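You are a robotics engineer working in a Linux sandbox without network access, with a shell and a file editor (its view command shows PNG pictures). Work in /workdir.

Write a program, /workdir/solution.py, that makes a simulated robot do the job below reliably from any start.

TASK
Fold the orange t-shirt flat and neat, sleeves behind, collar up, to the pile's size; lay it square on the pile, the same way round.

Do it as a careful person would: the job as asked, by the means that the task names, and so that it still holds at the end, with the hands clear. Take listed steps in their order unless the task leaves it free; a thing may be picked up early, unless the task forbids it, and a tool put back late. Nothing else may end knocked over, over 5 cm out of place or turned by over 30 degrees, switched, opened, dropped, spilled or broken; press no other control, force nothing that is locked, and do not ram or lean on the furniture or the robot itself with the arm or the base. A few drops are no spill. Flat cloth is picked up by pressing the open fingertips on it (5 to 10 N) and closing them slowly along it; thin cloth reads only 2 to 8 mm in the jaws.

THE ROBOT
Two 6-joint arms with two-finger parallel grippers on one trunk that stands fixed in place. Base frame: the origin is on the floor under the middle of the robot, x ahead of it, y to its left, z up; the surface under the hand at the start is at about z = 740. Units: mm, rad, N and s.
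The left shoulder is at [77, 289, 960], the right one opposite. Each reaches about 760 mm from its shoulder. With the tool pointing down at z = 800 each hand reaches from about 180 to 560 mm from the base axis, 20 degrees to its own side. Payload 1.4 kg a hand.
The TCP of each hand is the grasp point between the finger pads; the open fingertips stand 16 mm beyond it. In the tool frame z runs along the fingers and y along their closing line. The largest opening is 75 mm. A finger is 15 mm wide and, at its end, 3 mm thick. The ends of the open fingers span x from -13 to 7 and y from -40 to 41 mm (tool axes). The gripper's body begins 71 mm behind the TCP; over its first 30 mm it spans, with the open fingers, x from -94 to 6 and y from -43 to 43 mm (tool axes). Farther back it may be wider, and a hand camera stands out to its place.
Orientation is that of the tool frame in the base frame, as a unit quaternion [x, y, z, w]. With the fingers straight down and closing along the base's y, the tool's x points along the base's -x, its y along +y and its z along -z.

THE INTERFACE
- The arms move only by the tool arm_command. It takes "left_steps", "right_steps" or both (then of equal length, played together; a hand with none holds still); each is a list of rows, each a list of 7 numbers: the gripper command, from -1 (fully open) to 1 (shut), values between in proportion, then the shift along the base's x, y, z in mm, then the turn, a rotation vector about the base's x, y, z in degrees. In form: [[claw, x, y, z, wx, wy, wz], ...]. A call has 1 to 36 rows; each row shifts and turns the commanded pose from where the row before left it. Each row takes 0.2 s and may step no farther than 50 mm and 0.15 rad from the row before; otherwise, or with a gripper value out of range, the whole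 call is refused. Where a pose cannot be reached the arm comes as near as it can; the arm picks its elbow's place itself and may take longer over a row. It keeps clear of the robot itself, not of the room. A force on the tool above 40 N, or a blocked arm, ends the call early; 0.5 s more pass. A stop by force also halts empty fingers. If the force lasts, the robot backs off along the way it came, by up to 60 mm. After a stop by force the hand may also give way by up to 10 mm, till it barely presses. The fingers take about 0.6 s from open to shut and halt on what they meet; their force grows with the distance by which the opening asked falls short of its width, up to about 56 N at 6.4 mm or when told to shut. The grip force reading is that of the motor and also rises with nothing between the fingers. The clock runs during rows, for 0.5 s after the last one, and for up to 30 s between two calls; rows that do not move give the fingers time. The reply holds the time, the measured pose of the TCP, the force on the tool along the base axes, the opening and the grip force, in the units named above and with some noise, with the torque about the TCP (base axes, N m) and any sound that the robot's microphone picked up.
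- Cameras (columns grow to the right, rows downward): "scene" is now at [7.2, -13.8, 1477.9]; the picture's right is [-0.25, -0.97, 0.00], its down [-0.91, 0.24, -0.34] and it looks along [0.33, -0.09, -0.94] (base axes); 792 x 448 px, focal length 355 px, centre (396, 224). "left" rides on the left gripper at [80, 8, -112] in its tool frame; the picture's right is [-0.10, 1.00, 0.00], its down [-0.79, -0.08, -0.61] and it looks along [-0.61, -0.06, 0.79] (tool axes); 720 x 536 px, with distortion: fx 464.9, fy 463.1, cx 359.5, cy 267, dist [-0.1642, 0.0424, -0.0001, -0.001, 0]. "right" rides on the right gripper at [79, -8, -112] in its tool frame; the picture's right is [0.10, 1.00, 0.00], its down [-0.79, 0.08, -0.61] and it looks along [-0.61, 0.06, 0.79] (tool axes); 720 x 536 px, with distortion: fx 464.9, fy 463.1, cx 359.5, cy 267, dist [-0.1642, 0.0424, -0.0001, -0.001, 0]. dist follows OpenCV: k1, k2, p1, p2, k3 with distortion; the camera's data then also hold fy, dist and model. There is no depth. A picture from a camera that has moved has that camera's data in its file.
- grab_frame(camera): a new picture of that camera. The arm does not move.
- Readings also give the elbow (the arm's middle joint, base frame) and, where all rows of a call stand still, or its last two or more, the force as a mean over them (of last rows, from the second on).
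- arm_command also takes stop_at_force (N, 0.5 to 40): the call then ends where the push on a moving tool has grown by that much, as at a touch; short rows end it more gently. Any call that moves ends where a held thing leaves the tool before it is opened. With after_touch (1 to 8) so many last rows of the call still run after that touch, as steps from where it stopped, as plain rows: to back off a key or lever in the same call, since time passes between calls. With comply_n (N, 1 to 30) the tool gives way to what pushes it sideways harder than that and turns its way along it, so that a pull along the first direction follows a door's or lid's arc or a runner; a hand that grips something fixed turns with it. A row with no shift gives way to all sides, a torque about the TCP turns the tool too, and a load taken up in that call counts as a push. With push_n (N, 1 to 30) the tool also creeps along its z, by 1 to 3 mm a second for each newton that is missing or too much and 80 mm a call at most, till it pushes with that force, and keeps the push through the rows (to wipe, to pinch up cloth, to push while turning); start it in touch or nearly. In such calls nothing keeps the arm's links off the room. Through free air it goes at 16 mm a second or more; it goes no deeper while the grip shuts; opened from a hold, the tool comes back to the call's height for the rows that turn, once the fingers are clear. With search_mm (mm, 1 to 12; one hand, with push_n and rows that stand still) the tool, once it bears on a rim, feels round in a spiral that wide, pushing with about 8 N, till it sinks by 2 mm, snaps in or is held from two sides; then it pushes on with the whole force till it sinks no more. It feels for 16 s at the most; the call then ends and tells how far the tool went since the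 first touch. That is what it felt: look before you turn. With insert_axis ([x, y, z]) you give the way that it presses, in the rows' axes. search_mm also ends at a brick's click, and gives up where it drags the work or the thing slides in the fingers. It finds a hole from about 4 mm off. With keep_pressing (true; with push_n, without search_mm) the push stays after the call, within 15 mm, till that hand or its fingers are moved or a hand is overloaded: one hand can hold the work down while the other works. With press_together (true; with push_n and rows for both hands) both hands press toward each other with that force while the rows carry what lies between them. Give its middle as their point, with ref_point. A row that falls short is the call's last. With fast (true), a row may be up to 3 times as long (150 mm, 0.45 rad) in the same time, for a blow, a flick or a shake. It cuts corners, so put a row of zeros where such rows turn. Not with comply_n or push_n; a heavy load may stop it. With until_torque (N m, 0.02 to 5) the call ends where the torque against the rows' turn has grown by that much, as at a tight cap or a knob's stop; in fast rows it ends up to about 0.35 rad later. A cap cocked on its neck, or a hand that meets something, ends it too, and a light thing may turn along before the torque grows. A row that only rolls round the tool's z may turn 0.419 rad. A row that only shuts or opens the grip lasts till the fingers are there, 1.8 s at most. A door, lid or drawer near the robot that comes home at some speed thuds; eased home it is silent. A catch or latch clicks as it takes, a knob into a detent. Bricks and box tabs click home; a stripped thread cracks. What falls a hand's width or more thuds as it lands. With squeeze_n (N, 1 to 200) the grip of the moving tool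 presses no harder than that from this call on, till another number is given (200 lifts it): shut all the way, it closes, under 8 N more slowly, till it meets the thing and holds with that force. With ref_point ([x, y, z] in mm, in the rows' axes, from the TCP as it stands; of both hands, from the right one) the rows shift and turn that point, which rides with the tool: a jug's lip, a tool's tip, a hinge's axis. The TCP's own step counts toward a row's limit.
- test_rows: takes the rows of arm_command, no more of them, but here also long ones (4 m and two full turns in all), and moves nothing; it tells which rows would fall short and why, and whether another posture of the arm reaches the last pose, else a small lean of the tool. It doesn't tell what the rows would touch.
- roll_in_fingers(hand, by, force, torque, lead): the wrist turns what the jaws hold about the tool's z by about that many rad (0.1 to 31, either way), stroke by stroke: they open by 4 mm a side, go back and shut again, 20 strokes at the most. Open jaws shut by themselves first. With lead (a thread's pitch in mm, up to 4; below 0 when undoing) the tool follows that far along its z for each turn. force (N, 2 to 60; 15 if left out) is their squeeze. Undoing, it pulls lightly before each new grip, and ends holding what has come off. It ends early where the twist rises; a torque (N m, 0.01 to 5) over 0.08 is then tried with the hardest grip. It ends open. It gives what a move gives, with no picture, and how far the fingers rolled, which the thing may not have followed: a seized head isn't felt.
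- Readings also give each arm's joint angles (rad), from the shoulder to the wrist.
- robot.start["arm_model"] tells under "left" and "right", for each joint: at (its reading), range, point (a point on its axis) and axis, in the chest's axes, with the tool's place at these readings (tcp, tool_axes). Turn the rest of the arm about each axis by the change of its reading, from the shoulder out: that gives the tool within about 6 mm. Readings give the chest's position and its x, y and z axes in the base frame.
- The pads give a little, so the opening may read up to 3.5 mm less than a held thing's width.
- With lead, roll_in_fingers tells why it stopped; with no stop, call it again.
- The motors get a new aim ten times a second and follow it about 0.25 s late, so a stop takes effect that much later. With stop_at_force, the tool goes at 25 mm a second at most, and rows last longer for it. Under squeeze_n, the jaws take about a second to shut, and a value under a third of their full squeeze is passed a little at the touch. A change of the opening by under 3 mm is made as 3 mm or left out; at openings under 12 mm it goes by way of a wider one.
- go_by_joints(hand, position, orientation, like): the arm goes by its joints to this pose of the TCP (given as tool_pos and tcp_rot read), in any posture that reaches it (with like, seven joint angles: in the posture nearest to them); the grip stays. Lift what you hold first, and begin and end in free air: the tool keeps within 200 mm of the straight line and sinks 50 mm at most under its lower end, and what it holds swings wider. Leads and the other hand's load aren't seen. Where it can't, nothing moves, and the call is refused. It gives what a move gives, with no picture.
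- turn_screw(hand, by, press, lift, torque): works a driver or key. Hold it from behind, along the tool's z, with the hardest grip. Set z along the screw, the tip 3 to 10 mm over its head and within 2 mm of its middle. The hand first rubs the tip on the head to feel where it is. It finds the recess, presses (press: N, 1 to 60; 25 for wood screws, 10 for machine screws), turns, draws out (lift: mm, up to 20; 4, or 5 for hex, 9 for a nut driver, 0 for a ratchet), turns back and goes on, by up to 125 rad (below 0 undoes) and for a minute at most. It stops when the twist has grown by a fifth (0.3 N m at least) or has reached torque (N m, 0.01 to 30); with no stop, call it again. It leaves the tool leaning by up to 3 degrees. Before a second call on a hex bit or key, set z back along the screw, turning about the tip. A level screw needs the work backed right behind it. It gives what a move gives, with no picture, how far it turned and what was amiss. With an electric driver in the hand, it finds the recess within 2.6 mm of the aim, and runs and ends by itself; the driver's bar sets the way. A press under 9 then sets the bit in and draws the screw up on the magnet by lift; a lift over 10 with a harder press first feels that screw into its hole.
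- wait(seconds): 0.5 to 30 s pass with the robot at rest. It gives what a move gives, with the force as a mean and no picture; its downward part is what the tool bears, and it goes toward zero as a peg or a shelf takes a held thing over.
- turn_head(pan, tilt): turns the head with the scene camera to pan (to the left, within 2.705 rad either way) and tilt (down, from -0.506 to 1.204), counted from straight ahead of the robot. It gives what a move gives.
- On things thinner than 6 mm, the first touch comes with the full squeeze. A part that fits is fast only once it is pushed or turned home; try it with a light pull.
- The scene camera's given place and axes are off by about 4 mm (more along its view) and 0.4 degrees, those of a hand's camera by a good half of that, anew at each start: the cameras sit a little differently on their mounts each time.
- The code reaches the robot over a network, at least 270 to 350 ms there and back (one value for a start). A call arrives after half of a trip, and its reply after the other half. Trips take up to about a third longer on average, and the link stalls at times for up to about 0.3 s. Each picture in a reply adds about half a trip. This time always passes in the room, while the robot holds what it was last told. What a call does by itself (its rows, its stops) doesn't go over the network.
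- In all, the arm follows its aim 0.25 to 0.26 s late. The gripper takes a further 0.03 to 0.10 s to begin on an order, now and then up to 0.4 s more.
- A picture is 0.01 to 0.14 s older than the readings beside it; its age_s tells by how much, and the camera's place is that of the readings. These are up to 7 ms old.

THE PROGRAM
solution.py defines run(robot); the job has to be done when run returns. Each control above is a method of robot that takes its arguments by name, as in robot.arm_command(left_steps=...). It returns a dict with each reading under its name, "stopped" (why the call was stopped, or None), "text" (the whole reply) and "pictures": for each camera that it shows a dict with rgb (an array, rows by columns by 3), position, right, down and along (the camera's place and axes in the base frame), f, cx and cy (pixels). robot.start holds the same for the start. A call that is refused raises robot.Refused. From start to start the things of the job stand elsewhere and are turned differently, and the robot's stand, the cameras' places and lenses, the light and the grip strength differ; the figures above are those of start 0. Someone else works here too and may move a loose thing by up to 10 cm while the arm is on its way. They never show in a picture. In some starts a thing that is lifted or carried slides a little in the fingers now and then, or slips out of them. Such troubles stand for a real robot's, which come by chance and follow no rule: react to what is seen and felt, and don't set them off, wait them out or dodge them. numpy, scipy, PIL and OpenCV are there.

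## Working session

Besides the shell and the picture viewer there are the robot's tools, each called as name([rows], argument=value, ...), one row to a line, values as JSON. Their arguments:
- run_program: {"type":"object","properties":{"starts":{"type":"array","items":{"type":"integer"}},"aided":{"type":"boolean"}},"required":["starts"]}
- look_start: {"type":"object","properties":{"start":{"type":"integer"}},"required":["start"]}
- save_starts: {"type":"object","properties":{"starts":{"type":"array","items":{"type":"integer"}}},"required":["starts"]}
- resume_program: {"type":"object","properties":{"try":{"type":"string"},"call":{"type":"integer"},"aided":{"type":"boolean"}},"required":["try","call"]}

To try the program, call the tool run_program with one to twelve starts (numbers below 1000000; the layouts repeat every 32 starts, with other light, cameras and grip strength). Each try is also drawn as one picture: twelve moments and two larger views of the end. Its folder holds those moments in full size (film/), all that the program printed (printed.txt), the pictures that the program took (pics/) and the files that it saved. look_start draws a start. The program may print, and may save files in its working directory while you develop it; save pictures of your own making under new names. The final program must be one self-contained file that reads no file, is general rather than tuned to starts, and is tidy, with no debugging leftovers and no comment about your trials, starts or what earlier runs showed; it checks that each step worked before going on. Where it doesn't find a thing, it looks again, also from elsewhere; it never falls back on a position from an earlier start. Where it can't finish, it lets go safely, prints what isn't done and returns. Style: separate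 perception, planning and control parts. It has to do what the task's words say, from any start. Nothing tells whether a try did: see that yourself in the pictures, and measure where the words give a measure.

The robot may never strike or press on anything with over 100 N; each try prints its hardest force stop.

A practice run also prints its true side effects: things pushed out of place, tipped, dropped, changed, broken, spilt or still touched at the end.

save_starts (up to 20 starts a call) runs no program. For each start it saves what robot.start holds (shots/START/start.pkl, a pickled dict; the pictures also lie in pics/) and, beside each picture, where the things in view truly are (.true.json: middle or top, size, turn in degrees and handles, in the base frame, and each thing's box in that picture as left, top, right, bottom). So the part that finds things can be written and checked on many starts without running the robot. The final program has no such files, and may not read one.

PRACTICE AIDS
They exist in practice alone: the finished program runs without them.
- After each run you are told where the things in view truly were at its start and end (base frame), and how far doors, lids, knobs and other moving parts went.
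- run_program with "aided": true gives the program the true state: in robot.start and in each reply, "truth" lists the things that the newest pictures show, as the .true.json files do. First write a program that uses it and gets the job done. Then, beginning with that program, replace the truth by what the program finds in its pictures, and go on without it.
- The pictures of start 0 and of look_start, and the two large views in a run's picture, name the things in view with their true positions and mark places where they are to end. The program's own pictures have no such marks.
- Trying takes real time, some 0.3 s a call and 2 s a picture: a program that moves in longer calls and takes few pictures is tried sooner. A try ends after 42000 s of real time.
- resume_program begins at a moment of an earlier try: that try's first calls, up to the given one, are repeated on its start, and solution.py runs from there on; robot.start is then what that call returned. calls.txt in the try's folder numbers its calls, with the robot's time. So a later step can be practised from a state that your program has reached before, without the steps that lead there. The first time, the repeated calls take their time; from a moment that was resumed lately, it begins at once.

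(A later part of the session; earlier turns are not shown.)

View /tmp/s.png

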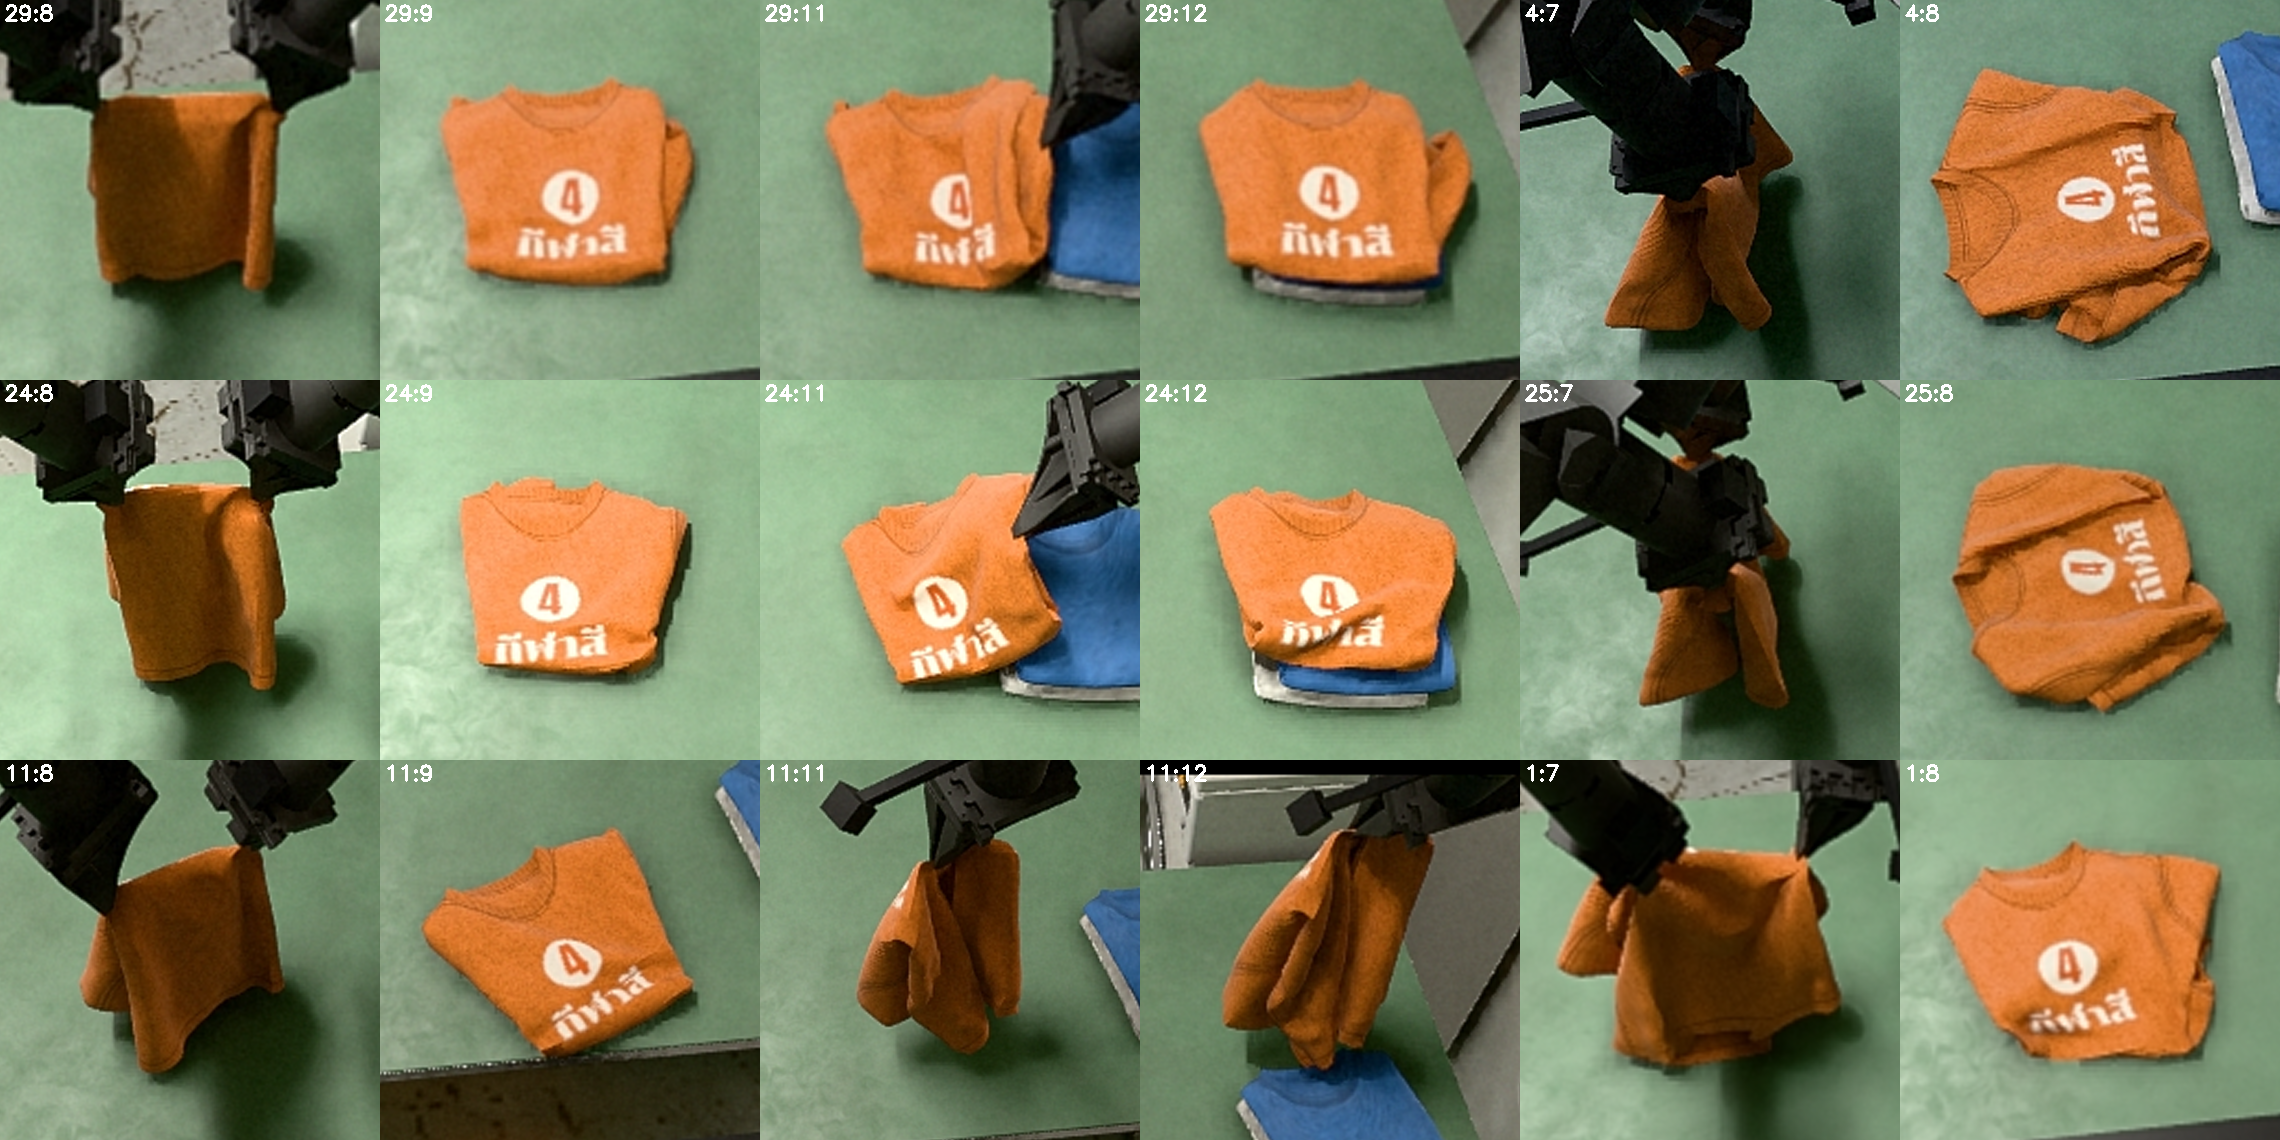

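```bash
cd /workdir/dev; ls; wc -l p0_head.py p1_see.py p2_arm.py p3_job.py e7.py; cat p0_head.py p2_arm.py
```

```text
core.py
devlib.py
devlib2.py
dry.py
e1.py
e2.py
e3.py
e4.py
e5.py
e6.py
e7.py
fake.py
kin.py
lib0.py
lib1.py
log.txt
p0_head.py
p1_see.py
p2_arm.py
p3_job.py
sheet.py
t_see.py
vis.py
   73 p0_head.py
  199 p1_see.py
  199 p2_arm.py
  149 p3_job.py
  124 e7.py
  744 total
"""Fold a T-shirt (sides and sleeves behind, then in half) and lay it on the pile.

Units are mm and degrees. A Frame on a garment has u from its lower edge toward the collar
and v to the left of that.
"""
import math
import re
from collections import namedtuple

import cv2
import numpy as np
from scipy.optimize import minimize
from scipy.spatial import cKDTree
from scipy.spatial.transform import Rotation

TABLE_Z = 740.0
PILE_HEIGHT = 42.0
HANDS = ("left", "right")
FULL_OPENING = 75.0
TIP = np.array([-3.0, 0.0, 16.0])      # middle of the fingertips, in tool axes
UP = np.array([0.0, 0.0, 1.0])


class Unfinished(Exception):
    """The job cannot be carried on; the message says what is not done."""


# ---------------------------------------------------------------- geometry

def turn(axis, degrees):
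    axis = np.asarray(axis, float)
    return cv2.Rodrigues(axis * math.radians(degrees) / np.linalg.norm(axis))[0]


def rotvec(matrix):
    return Rotation.from_matrix(matrix).as_rotvec()


def pointing_down(yaw):
    """Fingers straight down, closing along the v of a frame that is turned by yaw."""
    return turn(UP, yaw) @ np.diag([-1.0, 1.0, -1.0])


def wrapped(degrees):
    return (degrees + 180.0) % 360.0 - 180.0


class Frame:
    """A level frame; calling it gives the base-frame point at (u, v, height over the table)."""

    def __init__(self, origin, angle):
        self.origin = np.array([origin[0], origin[1], TABLE_Z])
        self.angle = wrapped(angle)
        self.u, self.v, _ = turn(UP, angle).T

    def __call__(self, u, v, height=0.0):
        return self.origin + u * self.u + v * self.v + height * UP

    def moved(self, u, v, angle=0.0):
        return Frame(self(u, v), self.angle + angle)

    def local(self, points):
        return (np.asarray(points)[..., :2] - self.origin[:2]) @ np.array([self.u[:2], self.v[:2]]).T

    def placed(self, points):
        return points @ np.array([self.u[:2], self.v[:2]]) + self.origin[:2]

    def toward(self, other, part, pivot):
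        """The frame on its way to the other one, its point (pivot, 0) going in a straight line."""
        middle = (1 - part) * self(pivot, 0) + part * other(pivot, 0)
        return Frame(middle, self.angle + part * wrapped(other.angle - self.angle)).moved(-pivot, 0)


# ---------------------------------------------------------------- control

Key = namedtuple("Key", "tip tool opening step", defaults=(None, None, 45.0))     # None: as before


class Arm:
    """Closed-form reach test of one arm, with its dimensions taken from the arm model."""

    def __init__(self, model, chest):
        point = np.array(model["point"]) + chest
        axis = np.array(model["axis"])
        tool = np.array(model["tool_axes"]).T
        self.base = point[0, :2]
        self.shoulder = np.array([np.linalg.norm(point[1, :2] - self.base), point[1, 2]])
        self.upper = np.linalg.norm(point[3] - point[1])
        self.fore = np.linalg.norm(point[4] - point[3])
        wrist = point[6] + axis[6] * np.dot(point[5] - point[6], axis[6])
        self.link = np.linalg.norm(wrist - point[4])
        self.wrist = tool.T @ (wrist - np.array(model["tcp"]) - chest)
        bend = math.acos(np.dot(point[3] - point[1], point[4] - point[3]) / self.upper / self.fore)
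        self.elbow_offset = model["at"][3] - bend
        self.pitch_limit = model["range"][4][1] - 0.08
        self.roll_limit = model["range"][6][1] - 0.04

    def heading(self, point):
        return math.degrees(math.atan2(point[1] - self.base[1], point[0] - self.base[0]))

    def joints(self, tip, tool):
        """Shoulder, elbow, wrist pitch and roll for a fingertip pose; None beyond the arm's length."""
        wrist = tip + tool @ (self.wrist - TIP)
        dx, dy = wrist[:2] - self.base
        radius = math.hypot(dx, dy)
        out, side = np.array([dx, dy, 0.0]) / radius, np.array([-dy, dx, 0.0]) / radius
        pitch = math.atan2(tool[:, 2] @ out, tool[2, 2]) % (2 * math.pi)
        r = radius - self.link * math.sin(pitch) - self.shoulder[0]
        z = wrist[2] - self.link * math.cos(pitch) - self.shoulder[1]
        cos_bend = (r * r + z * z - self.upper ** 2 - self.fore ** 2) / (2 * self.upper * self.fore)
        if not -0.96 < cos_bend < 0.88:
            return None
        bend = math.acos(cos_bend)
        shoulder = math.atan2(r, z) - math.atan2(self.fore * math.sin(bend), self.upper + self.fore * cos_bend)
        elbow = bend + self.elbow_offset
        return shoulder, elbow, pitch - shoulder - elbow, math.atan2(tool[:, 0] @ side, tool[:, 1] @ side)

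    def reaches(self, tip, tool):
        q = self.joints(tip, tool)
        return q is not None and abs(q[2]) < self.pitch_limit

    def leaned(self, tip, tool, axis=None):
        """The tool orientation nearest to the given one, leaning outward, that reaches the tip."""
        side = np.array([tip[1] - self.base[1], self.base[0] - tip[0], 0.0])
        axis = side if axis is None else axis * np.sign(axis @ side)
        for lean in range(0, 70):
            candidate = turn(axis, lean) @ tool if lean else tool
            if self.reaches(tip, candidate):
                return candidate
        return None

    def sink(self, tip, force):
        """How far the aim must lie under a surface for this soft arm to press on it with that force."""
        radius = np.linalg.norm(tip[:2] - self.base)
        return float(np.clip(force / 0.7 * (radius / 290.0) ** 1.4, 7.0, 32.0))


class Hands:
    """Moves the fingertips of one or both hands through key poses."""

    def __init__(self, robot):
        self.robot = robot
        self.reading = robot.start
        chest = np.array(self.reading["chest position"])
        self.arms = {hand: Arm(self.reading["arm_model"][hand], chest) for hand in HANDS}
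        self.aim = {hand: Key(*self.pose(hand), min(self.width(hand), FULL_OPENING)) for hand in HANDS}
        self.unsure = set()     # hands whose aim was taken from a reading under load

    def pose(self, hand):
        tool = Rotation.from_quat(self.reading[hand + "_tcp_rot"]).as_matrix()
        return np.array(self.reading[hand + "_tool_pos"], float) + tool @ TIP, tool

    def adopt(self, hand):
        self.aim[hand] = Key(*self.pose(hand), self.aim[hand].opening)

    def width(self, hand):
        return float(self.reading[hand + "_width"])

    def holds(self, hand):
        return self.width(hand) >= 1.3

    def reachable(self, hand, key):
        tool = self.arms[hand].leaned(key.tip, key.tool)
        if tool is None: log('!!! no reach', hand, key.tip)  #DEV
        return key if tool is None else key._replace(tool=tool)

    def between(self, starts, goals):
        """The poses of the rows from starts to goals, each within the limits of one row."""
        turns = {hand: rotvec(goal.tool @ starts[hand].tool.T) for hand, goal in goals.items()}
        count = max(max(math.ceil(np.linalg.norm(goal.tip - starts[hand].tip) / goal.step - 1e-6),
                        math.ceil(np.linalg.norm(turns[hand]) / 0.135), 1) for hand, goal in goals.items())
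        return [{hand: self.reachable(hand, Key(
            (1 - part) * starts[hand].tip + part * goal.tip,
            cv2.Rodrigues(part * turns[hand])[0] @ starts[hand].tool,
            (1 - part) * starts[hand].opening + part * goal.opening)) for hand, goal in goals.items()}
            for part in np.arange(1, count + 1) / count]

    @staticmethod
    def rows(starts, goals):
        """One row for each hand, or as many equal ones as the limits of a row ask for."""
        steps = {hand: (goal.tip - goal.tool @ TIP - starts[hand].tip + starts[hand].tool @ TIP,
                        rotvec(goal.tool @ starts[hand].tool.T)) for hand, goal in goals.items()}
        count = max(max(math.ceil(np.linalg.norm(shift) / 49.5), math.ceil(np.linalg.norm(spin) / 0.148), 1)
                    for shift, spin in steps.values())
        return [{hand: [float(np.clip(1 - 2 * goals[hand].opening / FULL_OPENING, -1, 1)),
                        *map(float, shift / count), *map(float, np.degrees(spin / count))]
                 for hand, (shift, spin) in steps.items()}] * count

    def move(self, keys):
        """Plays the keys (a list for each hand). False if a stop or a row that fell short cut the move off."""
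        poses, last = [], self.aim
        for step in zip(*keys.values()):
            goals = {hand: self.reachable(hand, Key(
                np.asarray(key.tip, float), last[hand].tool if key.tool is None else key.tool,
                last[hand].opening if key.opening is None else key.opening, key.step))
                for hand, key in zip(keys, step)}
            poses += self.between(last, goals)
            last = goals
        while poses:
            rows = []
            while poses and len(rows) + len(more := self.rows(self.aim, poses[0])) <= 36:
                rows += more
                self.aim.update(poses.pop(0))
            self.reading = self.robot.arm_command(
                **{hand + "_steps": [row[hand] for row in rows] for hand in keys})
            report(self, len(rows))  #DEV
            if self.reading["stopped"] or "out of reach" in self.reading["text"]:
                for hand in keys:
                    self.adopt(hand)
                self.unsure.update(keys)
                return False
        return True

    def go(self, keys):
        """Like move, but after a cut it carries on to the keys that are left."""
        while not self.move(keys):
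            hand, own = next(iter(keys.items()))
            nearest = int(np.argmin([np.linalg.norm(key.tip - self.aim[hand].tip) for key in own]))
            if nearest == len(own) - 1:
                return False
            keys = {hand: own[nearest + 1:] for hand, own in keys.items()}
        return True

    def hover(self, spots, height=20.0):
        """Brings the fingertips from above to just over the spots (a Key for each hand)."""
        return self.move({hand: [spot._replace(tip=spot.tip + 85 * UP, step=50.0),
                                 spot._replace(tip=spot.tip + height * UP, step=35.0)]
                          for hand, spot in spots.items()})

    def pinch(self, spots, shifts, force):
        """Presses the open fingertips on the spots and shuts them slowly, the hand moving by its shift meanwhile.

        The aim bobs a little, since a row that stands still would wait for the fingers.
        """
        keys = {}
        for hand, spot in spots.items():
            drift = (self.aim[hand].tip - self.pose(hand)[0]) * [0.6, 0.6, 0.0]
            low = spot.tip + drift - self.arms[hand].sink(spot.tip, force) * UP
            openings = [*np.arange(spot.opening - 7, 9, -7), 0.0, 0.0, 0.0]
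            keys[hand] = [Key(low, spot.tool, spot.opening, 11.0), Key(low - 1.2 * UP)]
            keys[hand] += [Key(low + shifts[hand] * (1 - opening / spot.opening) + 1.2 * (-1) ** i * UP, None, opening)
                           for i, opening in enumerate(openings)]
        self.move(keys)
        return [hand for hand in spots if not self.holds(hand)]

    def release(self, hands, opening=30.0, away=None):
        """Opens the fingers where they are, then lifts them off the cloth."""
        keys = {}
        for hand in hands:
            tip = self.aim[hand].tip
            tip = np.array([tip[0], tip[1], max(tip[2], self.pose(hand)[0][2] - 6)])
            back = np.zeros(3) if away is None else away[hand]
            keys[hand] = [Key(tip + 1.2 * i * UP, None, opening) for i in (1, 2, 3)]
            keys[hand] += [Key(tip + 35 * UP + 0.4 * back, step=17.0), Key(tip + 100 * UP + back)]
        self.go(keys)

    def park(self, hands=HANDS):
        """Takes the hands out of the camera's view of the table."""
        places = {"left": Key(np.array([280.0, 490.0, 900.0]), pointing_down(-45), None, 50.0),
                  "right": Key(np.array([215.0, -490.0, 950.0]), pointing_down(20), None, 50.0)}
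        ways = {"left": np.array([380.0, 340.0, 890.0]), "right": np.array([320.0, -330.0, 930.0])}
        self.go({hand: [Key(ways[hand], pointing_down(self.clear_yaw(hand)), None, 50.0), places[hand]]
                 for hand in hands})
        for hand in self.unsure.intersection(hands):
            self.adopt(hand)
        self.unsure.difference_update(hands)

    def clear_yaw(self, hand):
        across = self.aim[hand].tool[:, 1]
        return float(np.clip(math.degrees(math.atan2(-across[0], across[1])), -70, 70))
```

```bash
cd /workdir/dev; cat p3_job.py e7.py
```

```text
# ---------------------------------------------------------------- planning

SIDE_GRIPS = {"left": 0.825, "right": 0.115}      # along the shirt, as parts of its length


def level_tool(arm, tip, yaw):
    """Fingers down, leaning no more than the reach needs, if possible with both fingertips at one height."""
    tool = pointing_down(yaw)
    leaned = arm.leaned(tip + 15 * UP, tool, tool[:, 1])
    if leaned is None or leaned[2, 2] > -math.cos(math.radians(35)):
        leaned = arm.leaned(tip + 15 * UP, tool)
    return tool if leaned is None else leaned


def leaning(tool, direction, degrees):
    """The tool tipped so that its fingers point partly along the level direction."""
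    return turn(np.cross(direction, UP), degrees) @ tool


def work_place(edge, pile):
    """Where the shirt's hem is to lie for folding: collar to the left, on the table, clear of the pile."""
    left_most = max(pile.frame(u, pile.width / 2)[1] for u in (0, pile.length))
    return Frame((max(412.0, edge + 165), max(-185.0, left_most + 62)), 94)


def plan_slide(arms, start, goal, points, yaws, openings, pivot, force=6.0):
    """Keys that press on the garment's points and slide it, flat, from the frame start to goal."""
    keys = {hand: [] for hand in points}
    for part in np.linspace(0, 1, 7):
        frame = start.toward(goal, part, pivot)
        for hand, point in points.items():
            tip = frame(*point)
            tool = pointing_down(yaws[hand] + wrapped(frame.angle - start.angle))
            keys[hand].append(Key(tip - arms[hand].sink(tip, force) * UP, tool, openings[hand], 32.0 if part else 11.0))
    return keys


def plan_side_fold(arms, frame, side, grips, travel):
    """Spots, lift and lay-down that fold one side under; grips gives each hand's (u, |v|) on the fold line."""
    spots, lift, lay = {}, {}, {}
    opening = 45.0
    for hand, (u, v) in grips.items():
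        tip = frame(u, side * v)
        tool = level_tool(arms[hand], tip, frame.angle - (180 if hand == "left" else 0))
        spots[hand] = Key(tip, tool, opening)
        inner = v - opening / 2 + 2
        over, high = P['top']
        lift[hand] = [Key(frame(u, side * (inner - back), height), tool, None, 40.0)
                      for back, height in ((4, 22), (0.45 * over, 0.8 * high), (over, high))]
        lay[hand] = [Key(frame(u, side * (inner + out), height), tool, None, 30.0)
                     for out, height in ((-0.5 * over, 0.5 * high + 4), (travel - 25, 20), (travel, 10))]
    return spots, lift, lay


# ---------------------------------------------------------------- the job

class Job:
    def __init__(self, robot):
        self.hands = Hands(robot)
        self.eyes = Eyes(robot)
        self.arms = self.hands.arms

    def calibrate(self):
        tool = leaning(pointing_down(0), [-1.0, 0.0, 0.0], 25)
        spots = {hand: Key(np.array([370.0, y, TABLE_Z + 55]), tool, 0.0) for hand, y in zip(HANDS, (130.0, -110.0))}
        self.hands.go({hand: [spot] for hand, spot in spots.items()})
        self.eyes.calibrate([self.hands.pose(hand) for hand in HANDS])
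        self.hands.park()

    def see_pile(self, picture):
        view = View(picture, PILE_HEIGHT - 8)
        pile = find_oblong(view.outline(view.blue), 0)
        log('pile', pile and (pile.frame(pile.length / 2, 0), round(pile.frame.angle, 1), np.round(pile[1:])))  #DEV
        return pile

    def see_shirt(self, view):
        shirt = find_shirt(view)
        log('shirt', shirt and (shirt.frame.origin, round(shirt.frame.angle, 1), round(shirt.length), round(shirt.width)))  #DEV
        if shirt is None:
            raise Unfinished("the shirt is not seen lying spread out")
        return shirt

    def slide(self, keys):
        spots = {hand: own[0]._replace(tip=np.append(own[0].tip[:2], TABLE_Z)) for hand, own in keys.items()}
        if self.hands.hover(spots):
            self.hands.go(keys)
        self.hands.go({hand: [Key(self.hands.aim[hand].tip * [1, 1, 0] + (TABLE_Z + height) * UP, step=step)
                              for height, step in ((20, 20.0), (95, 45.0))] for hand in keys})
        self.hands.park()

    def grip(self, spots, shifts, force=9.0):
        """Pinches the cloth at the spots, again and harder with a hand that comes up empty."""
        empty = list(spots)
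        for _ in range(3):
            if not self.hands.hover({hand: spots[hand] for hand in empty}):
                return False
            empty = self.hands.pinch({hand: spots[hand] for hand in empty}, shifts, force)
            if not empty:
                return True
            self.hands.release(empty, spots[empty[0]].opening)
            force += 4
        return False

    def turn_shirt(self, shirt, goal):
        frame = shirt.frame
        right_v = -0.315 * shirt.width
        right_u = float(np.clip((262 - frame(0, right_v)[0]) / max(frame.u[0], 0.5), 55, 130))
        points = {"left": (0.7 * shirt.length, 0.45 * shirt.width), "right": (right_u, right_v)}
        yaws = {hand: self.arms[hand].heading(frame(*points[hand])) - (30 if hand == "left" else 100) for hand in HANDS}
        self.slide(plan_slide(self.arms, frame, goal, points, yaws, dict.fromkeys(HANDS, 0.0), shirt.length / 2))

    def fold_side(self, shirt, frame, side, lines, travel):
        grips = {hand: (SIDE_GRIPS[hand] * shirt.length, lines[hand]) for hand in HANDS}
        spots, lift, lay = plan_side_fold(self.arms, frame, side, grips, travel)
        if not self.grip(spots, {hand: -side * 20 * frame.v for hand in HANDS}):
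            raise Unfinished("the shirt's side could not be pinched up")
        self.hands.go(lift)
        self.hands.go(lay)
        self.hands.release(HANDS)
        self.hands.park()

    def see_oblong(self, height, angle):
        view = self.eyes.look(height)
        oblong = find_oblong(view.outline(view.orange), angle)
        log('oblong', oblong and (oblong.frame.origin, round(oblong.frame.angle, 1), np.round(oblong[1:])))  #DEV
        if oblong is None:
            raise Unfinished("the folded shirt is not seen")
        return oblong

    def make_strip(self):
        self.calibrate()
        true_offset(self)  #DEV
        picture = self.eyes.picture()
        view = View(picture, 2)
        self.pile, self.edge = self.see_pile(picture), view.near_edge()
        self.turn_shirt(self.see_shirt(view), work_place(self.edge, self.pile))
        shirt = self.see_shirt(self.eyes.look(2))
        self.fold_side(shirt, shirt.frame, 1, dict.fromkeys(HANDS, P['vA']), P['drag'][0])
        outline = self.eyes.look(4).free_outline()
        frame, share = follow(shirt.outline[shirt.outline[:, 1] < 50], shirt.frame, outline)
        own = frame.local(outline)
        edge = fit_line(own[(own[:, 0] > 30) & (own[:, 0] < 0.85 * shirt.length) & (own[:, 1] > 40)])
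        log('foldA', frame.origin, round(frame.angle, 1), round(share, 2), np.polyval(edge, [50, 365]))  #DEV
        slant = float(np.clip(edge[0], -0.04, 0.04))
        lines = {hand: P['vB'] - 0.5 * slant * (SIDE_GRIPS[hand] - 0.5) * shirt.length for hand in HANDS}
        self.fold_side(shirt, frame, -1, lines, P['drag'][1])
        return self.see_oblong(8, 90)


import time,sys
np.set_printoptions(precision=0, suppress=True, linewidth=200)
LOG=open('log.txt','w'); T0=time.time()
def log(*a): print(*a,file=LOG,flush=True)
def report(s,n):
    L=s.reading; f=sys._getframe(2); names=[]
    while f and len(names)<3:
        if f.f_code.co_name not in('go','move'): names.append(f.f_code.co_name)
        f=f.f_back
    o=f"[{time.time()-T0:.0f}s t={L['time']:.1f}] {'<'.join(names[:2])}({n}) {L['stopped'] or ''}"
    for h in HANDS:
        p,R=s.pose(h)
        o+=f" | {h[0]} {p} e{p-s.aim[h].tip} r{np.degrees(rotvec(R@s.aim[h].tool.T))} F{np.array(L[h+'_ft_force'])} w{L[h+'_width']} g{L[h+'_finger_force']}"
    log(o)
    extra=[l for l in L['text'].split('\n') if not l.startswith(('left_','right_','time','chest','head','left joints','right joints','truth'))]
    if extra: log('   TEXT',extra)
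class Spy:
    def __init__(s,r): s.r=r; s.n=0
    def __getattr__(s,k): return getattr(s.r,k)
    def grab_frame(s,camera):
        o=s.r.grab_frame(camera=camera); T=o.get('truth') or []
        if camera=='scene': s.n+=1
        log('snap',camera,s.n,[{k:t[k] for k in t if k in('own_corners','neck','top_z','centre','yaw')} for t in T if 'white' not in t['name']])
        return o
def snap(j): j.eyes.picture()
def true_offset(j):
    j.eyes.offset[:]=0; sh=find_shirt(j.eyes.look(2)); t=next(t for t in j.eyes.robot.start['truth'] if 'orange' in t['name'])
    c=np.array(t['own_corners'])[:,:2]; hem=c[:2].mean(0); d=np.array(t['neck'][:2])-hem; T=Frame(hem,math.degrees(math.atan2(d[1],d[0])))
    j.eyes.offset[:]=sh.frame(sh.length-224,0)-T(226,0); log('true offset',j.eyes.offset)
def turn_back(j,strip):
    F=strip.frame; mid=strip.length/2
    G=Frame((float(np.clip(j.edge+175,405,435)),max(0,F(mid,0)[1]-40)),P['phi']-3).moved(-mid,0)
    pts={'left':(mid+125,10),'right':(mid-135,0)}
    j.slide(plan_slide(j.arms,F,G,pts,{'left':F.angle-130,'right':F.angle},{'left':0.,'right':75. if P['open'] else 0.},mid))
    return j.see_oblong(8,P['phi'])
def half(j,strip):
    F=strip.frame; um=strip.length/2-4; W=strip.width; H=j.hands; sg={'left':1,'right':-1}; spots={}; shifts={}; vs={}
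    for h,s in sg.items():
        if P['half']=='G1':
            v=W/2-20; R=leaning(pointing_down(F.angle-90*s),-s*F.v,P['splay']); w=40.
            spots[h]=Key(F(um,s*v),R,w); shifts[h]=np.zeros(3); vs[h]=v
        else:
            w=P['wh']; v=W/2-P['inside']+w/2
            R=pointing_down(F.angle+(-160 if h=='left' and P['phi'] is not None and P['half']=='G2t' else -180 if h=='left' else 0)) if F.angle>60 else pointing_down(F.angle)
            if F.angle>60:
                R=leaning(R,-s*F.u,P['splay'])
                R=j.arms[h].leaned(F(um,s*v,15),R,F.v)
            else: R=leaning(R,-s*F.v,P['splay'])
            dz=abs(R[2,1])*w/2
            spots[h]=Key(F(um,s*v,dz),R,w); shifts[h]=-s*F.v*w/2*.7-dz*UP; vs[h]=v-w/2*.6
    if not j.grip(spots,shifts): raise Unfinished('half grip')
    L=um+16
    if P['half']=='G2':
        K=F.moved(um+30-L-25,0)
    else:
        ang=j.pile.frame.angle if P['carry']=='side' else P['phi']
        xf=float(np.clip(j.pile.frame(0,330)[0],max(j.edge+25,275),320)) if P['carry']=='side' else max(j.edge+25,290)
        K=Frame((xf,max(-40,j.pile.frame(115,0)[1]+320) if P['carry']=='side' else F(um-200,0)[1]),ang)
    def tool(h,fr,end=False):
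        R=turn(UP,wrapped(fr.angle-F.angle))@spots[h].tool
        if P['half']=='G2t' and end: R=leaning(pointing_down(fr.angle+(-140 if h=='left' else 0)),-sg[h]*fr.v,15)
        return R
    up={h:[Key(F(um+2,s*vs[h],25),None,None,25.),Key(F(um+20,s*vs[h],L*.75),None,None,38.)] for h,s in sg.items()}
    for h,s in sg.items():
        if P['half']=='G2t':
            up[h].append(Key(F(um+10,s*vs[h],L+22),None,None,38.))
            M=Frame((F(um,0)+K(L+15,0))/2,(F.angle+K.angle)/2); up[h].append(Key(M(0,s*vs[h],L+22),leaning(pointing_down(M.angle+(-155 if h=='left' else 0)),-s*M.v,15),None,38.))
        up[h].append(Key(K(L+25,s*vs[h],L+6),tool(h,K,True),None,38.))
    H.go(up); snap(j)
    H.go({h:[Key(K(L-15,s*vs[h],L-28),None,None,25.),Key(K(28,s*vs[h],30),tool(h,K,True),None,30.),Key(K(0,s*vs[h],17),None,None,20.)] for h,s in sg.items()})
    H.release(HANDS,P['wrel'],{h:s*K.v*(20 if P['half']!='G2' else 0) for h,s in sg.items()})
    H.park()
    return j.see_oblong(16,K.angle)
def edge_grip(j,edge,inward,yaw):
    w=P['wc']; a=P['scoop']; R=leaning(pointing_down(yaw),inward,a); c,s=math.cos(math.radians(a)),math.sin(math.radians(a))
    tip=edge+inward*(w/2*c-P['outside'])+w/2*s*UP
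    if not j.grip({'right':Key(tip,R,w)},{'right':inward*w/2*c*P['follow']-w/2*s*UP},P['fc']): raise Unfinished('edge grip')
    return R
def carry_hang(j,pk,pile):
    F=pk.frame; H=j.hands; h='right'; arm=j.arms[h]; Q=pile.frame.moved(pile.length/2,0)
    sgn=-90 if Q.angle-arm.heading(Q(0,0))>-12 or F.angle>60 else 90
    R=edge_grip(j,F(0,0),F.u,F.angle+sgn); p=H.aim[h].tip
    R0=pointing_down(F.angle+sgn)
    H.go({h:[Key(F(22,0,35),R,None,25.),Key(F(110,0,185),R0,None,35.),Key(F(min(190,P['fwd']),0,300),R0,None,35.)]}); snap(j)
    R=pointing_down(Q.angle+sgn); top=PILE_HEIGHT; end=-pk.length/2+P['eoff']
    far=min(P['over'],210)
    H.go({h:[Key(Q(far,0,top+250),R,None,35.)]}); snap(j)
    Re=leaning(R,Q.u,float(np.clip(Q(end,0)[0]-215,-22,0 if Q(end,0)[0]<260 else P['leanc'])))
    H.go({h:[Key(Q(far-10,0,top+190),R,None,25.),Key(Q(50,0,top+100),R,None,28.),Key(Q(end+25,0,top+28),Re,None,25.),Key(Q(end,0,top+18),Re,None,15.)]})
    H.release([h],50.,{h:np.array([20.,0,0])}); H.park([h]); snap(j)
def carry_side(j,pk,pile):
    F=pk.frame; H=j.hands; h='right'; Q=pile.frame.moved(pile.length/2,0); u=pk.length*.5
    R=edge_grip(j,F(u,-pk.width/2),F.v,F.angle); hh=P['hs']; top=PILE_HEIGHT
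    R2=turn(UP,Q.angle-F.angle)@R
    H.go({h:[Key(F(u,-pk.width/2+15,35),R,None,25.),Key(F(u,-pk.width/2+15,hh),R,None,30.),Key(Q(0,95+10,hh),R2,None,30.)]}); snap(j)
    H.go({h:[Key(Q(0,20,max(hh-20,top+45)),R2,None,28.),Key(Q(0,-pk.width/2+35,top+35),R2,None,25.),Key(Q(0,-pk.width/2+10,top+18),R2,None,18.)]})
    H.release([h],50.,{h:-Q.v*20}); H.park([h]); snap(j)
D=dict(top=(205,150),vA=106,vB=90,drag=(28,10),phi=30,open=True,lyaw=25,half='G1',splay=28,wh=36.,inside=28,wrel=34.,carry='hang',
       wc=40.,scoop=0,outside=10,follow=.7,fc=7,fwd=150,over=210,eoff=8,leanc=0,hs=110)
VAR={29:dict(carry='side',scoop=25),
     24:dict(carry='side',scoop=40,hs=140,open=False),
     13:dict(scoop=20),
     6:dict(half='G2r',splay=25),
     22:dict(open=False,wc=50.),
     11:dict(over=160,leanc=20),
     3:dict(half='G2r',splay=15,carry='side',scoop=0,hs=90),
     4:dict(half='G2',splay=25,scoop=40,fwd=120),
     8:dict(half='G2',splay=25,scoop=0,wh=30.,inside=22,fwd=120),
     25:dict(half='G2',splay=30,scoop=25,fwd=120,wh=44.,inside=34),
     1:dict(half='G2t',splay=25,carry='side',scoop=25),
     19:dict(half='G2t',splay=25,scoop=0)}
HEM={29:(205,40),1:(254,120),25:(205,58),13:(207,-10),4:(193,27),6:(231,7),22:(220,104),24:(240,82),19:(172,2),11:(349,71),8:(266,-46),3:(306,91)}
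P={}
def pick(robot):
    t=next(t for t in robot.start['truth'] if 'orange' in t['name']); hem=np.mean(t['own_corners'][:2],0)[:2]
    P.update({**D,**VAR[min(HEM,key=lambda k:np.linalg.norm(hem-HEM[k]))]}); log(P)
def rest(j,strip):
    if P['half'] in('G1','G2r'): strip=turn_back(j,strip)
    pk=half(j,strip); pile=j.see_pile(j.eyes.picture()) or j.pile
    (carry_hang if P['carry']=='hang' else carry_side)(j,pk,pile)
def run(robot):
    pick(robot); j=Job(Spy(robot))
    try: rest(j,j.make_strip())
    except Unfinished as e: log('UNFINISHED',e); print('unfinished:',e)
```

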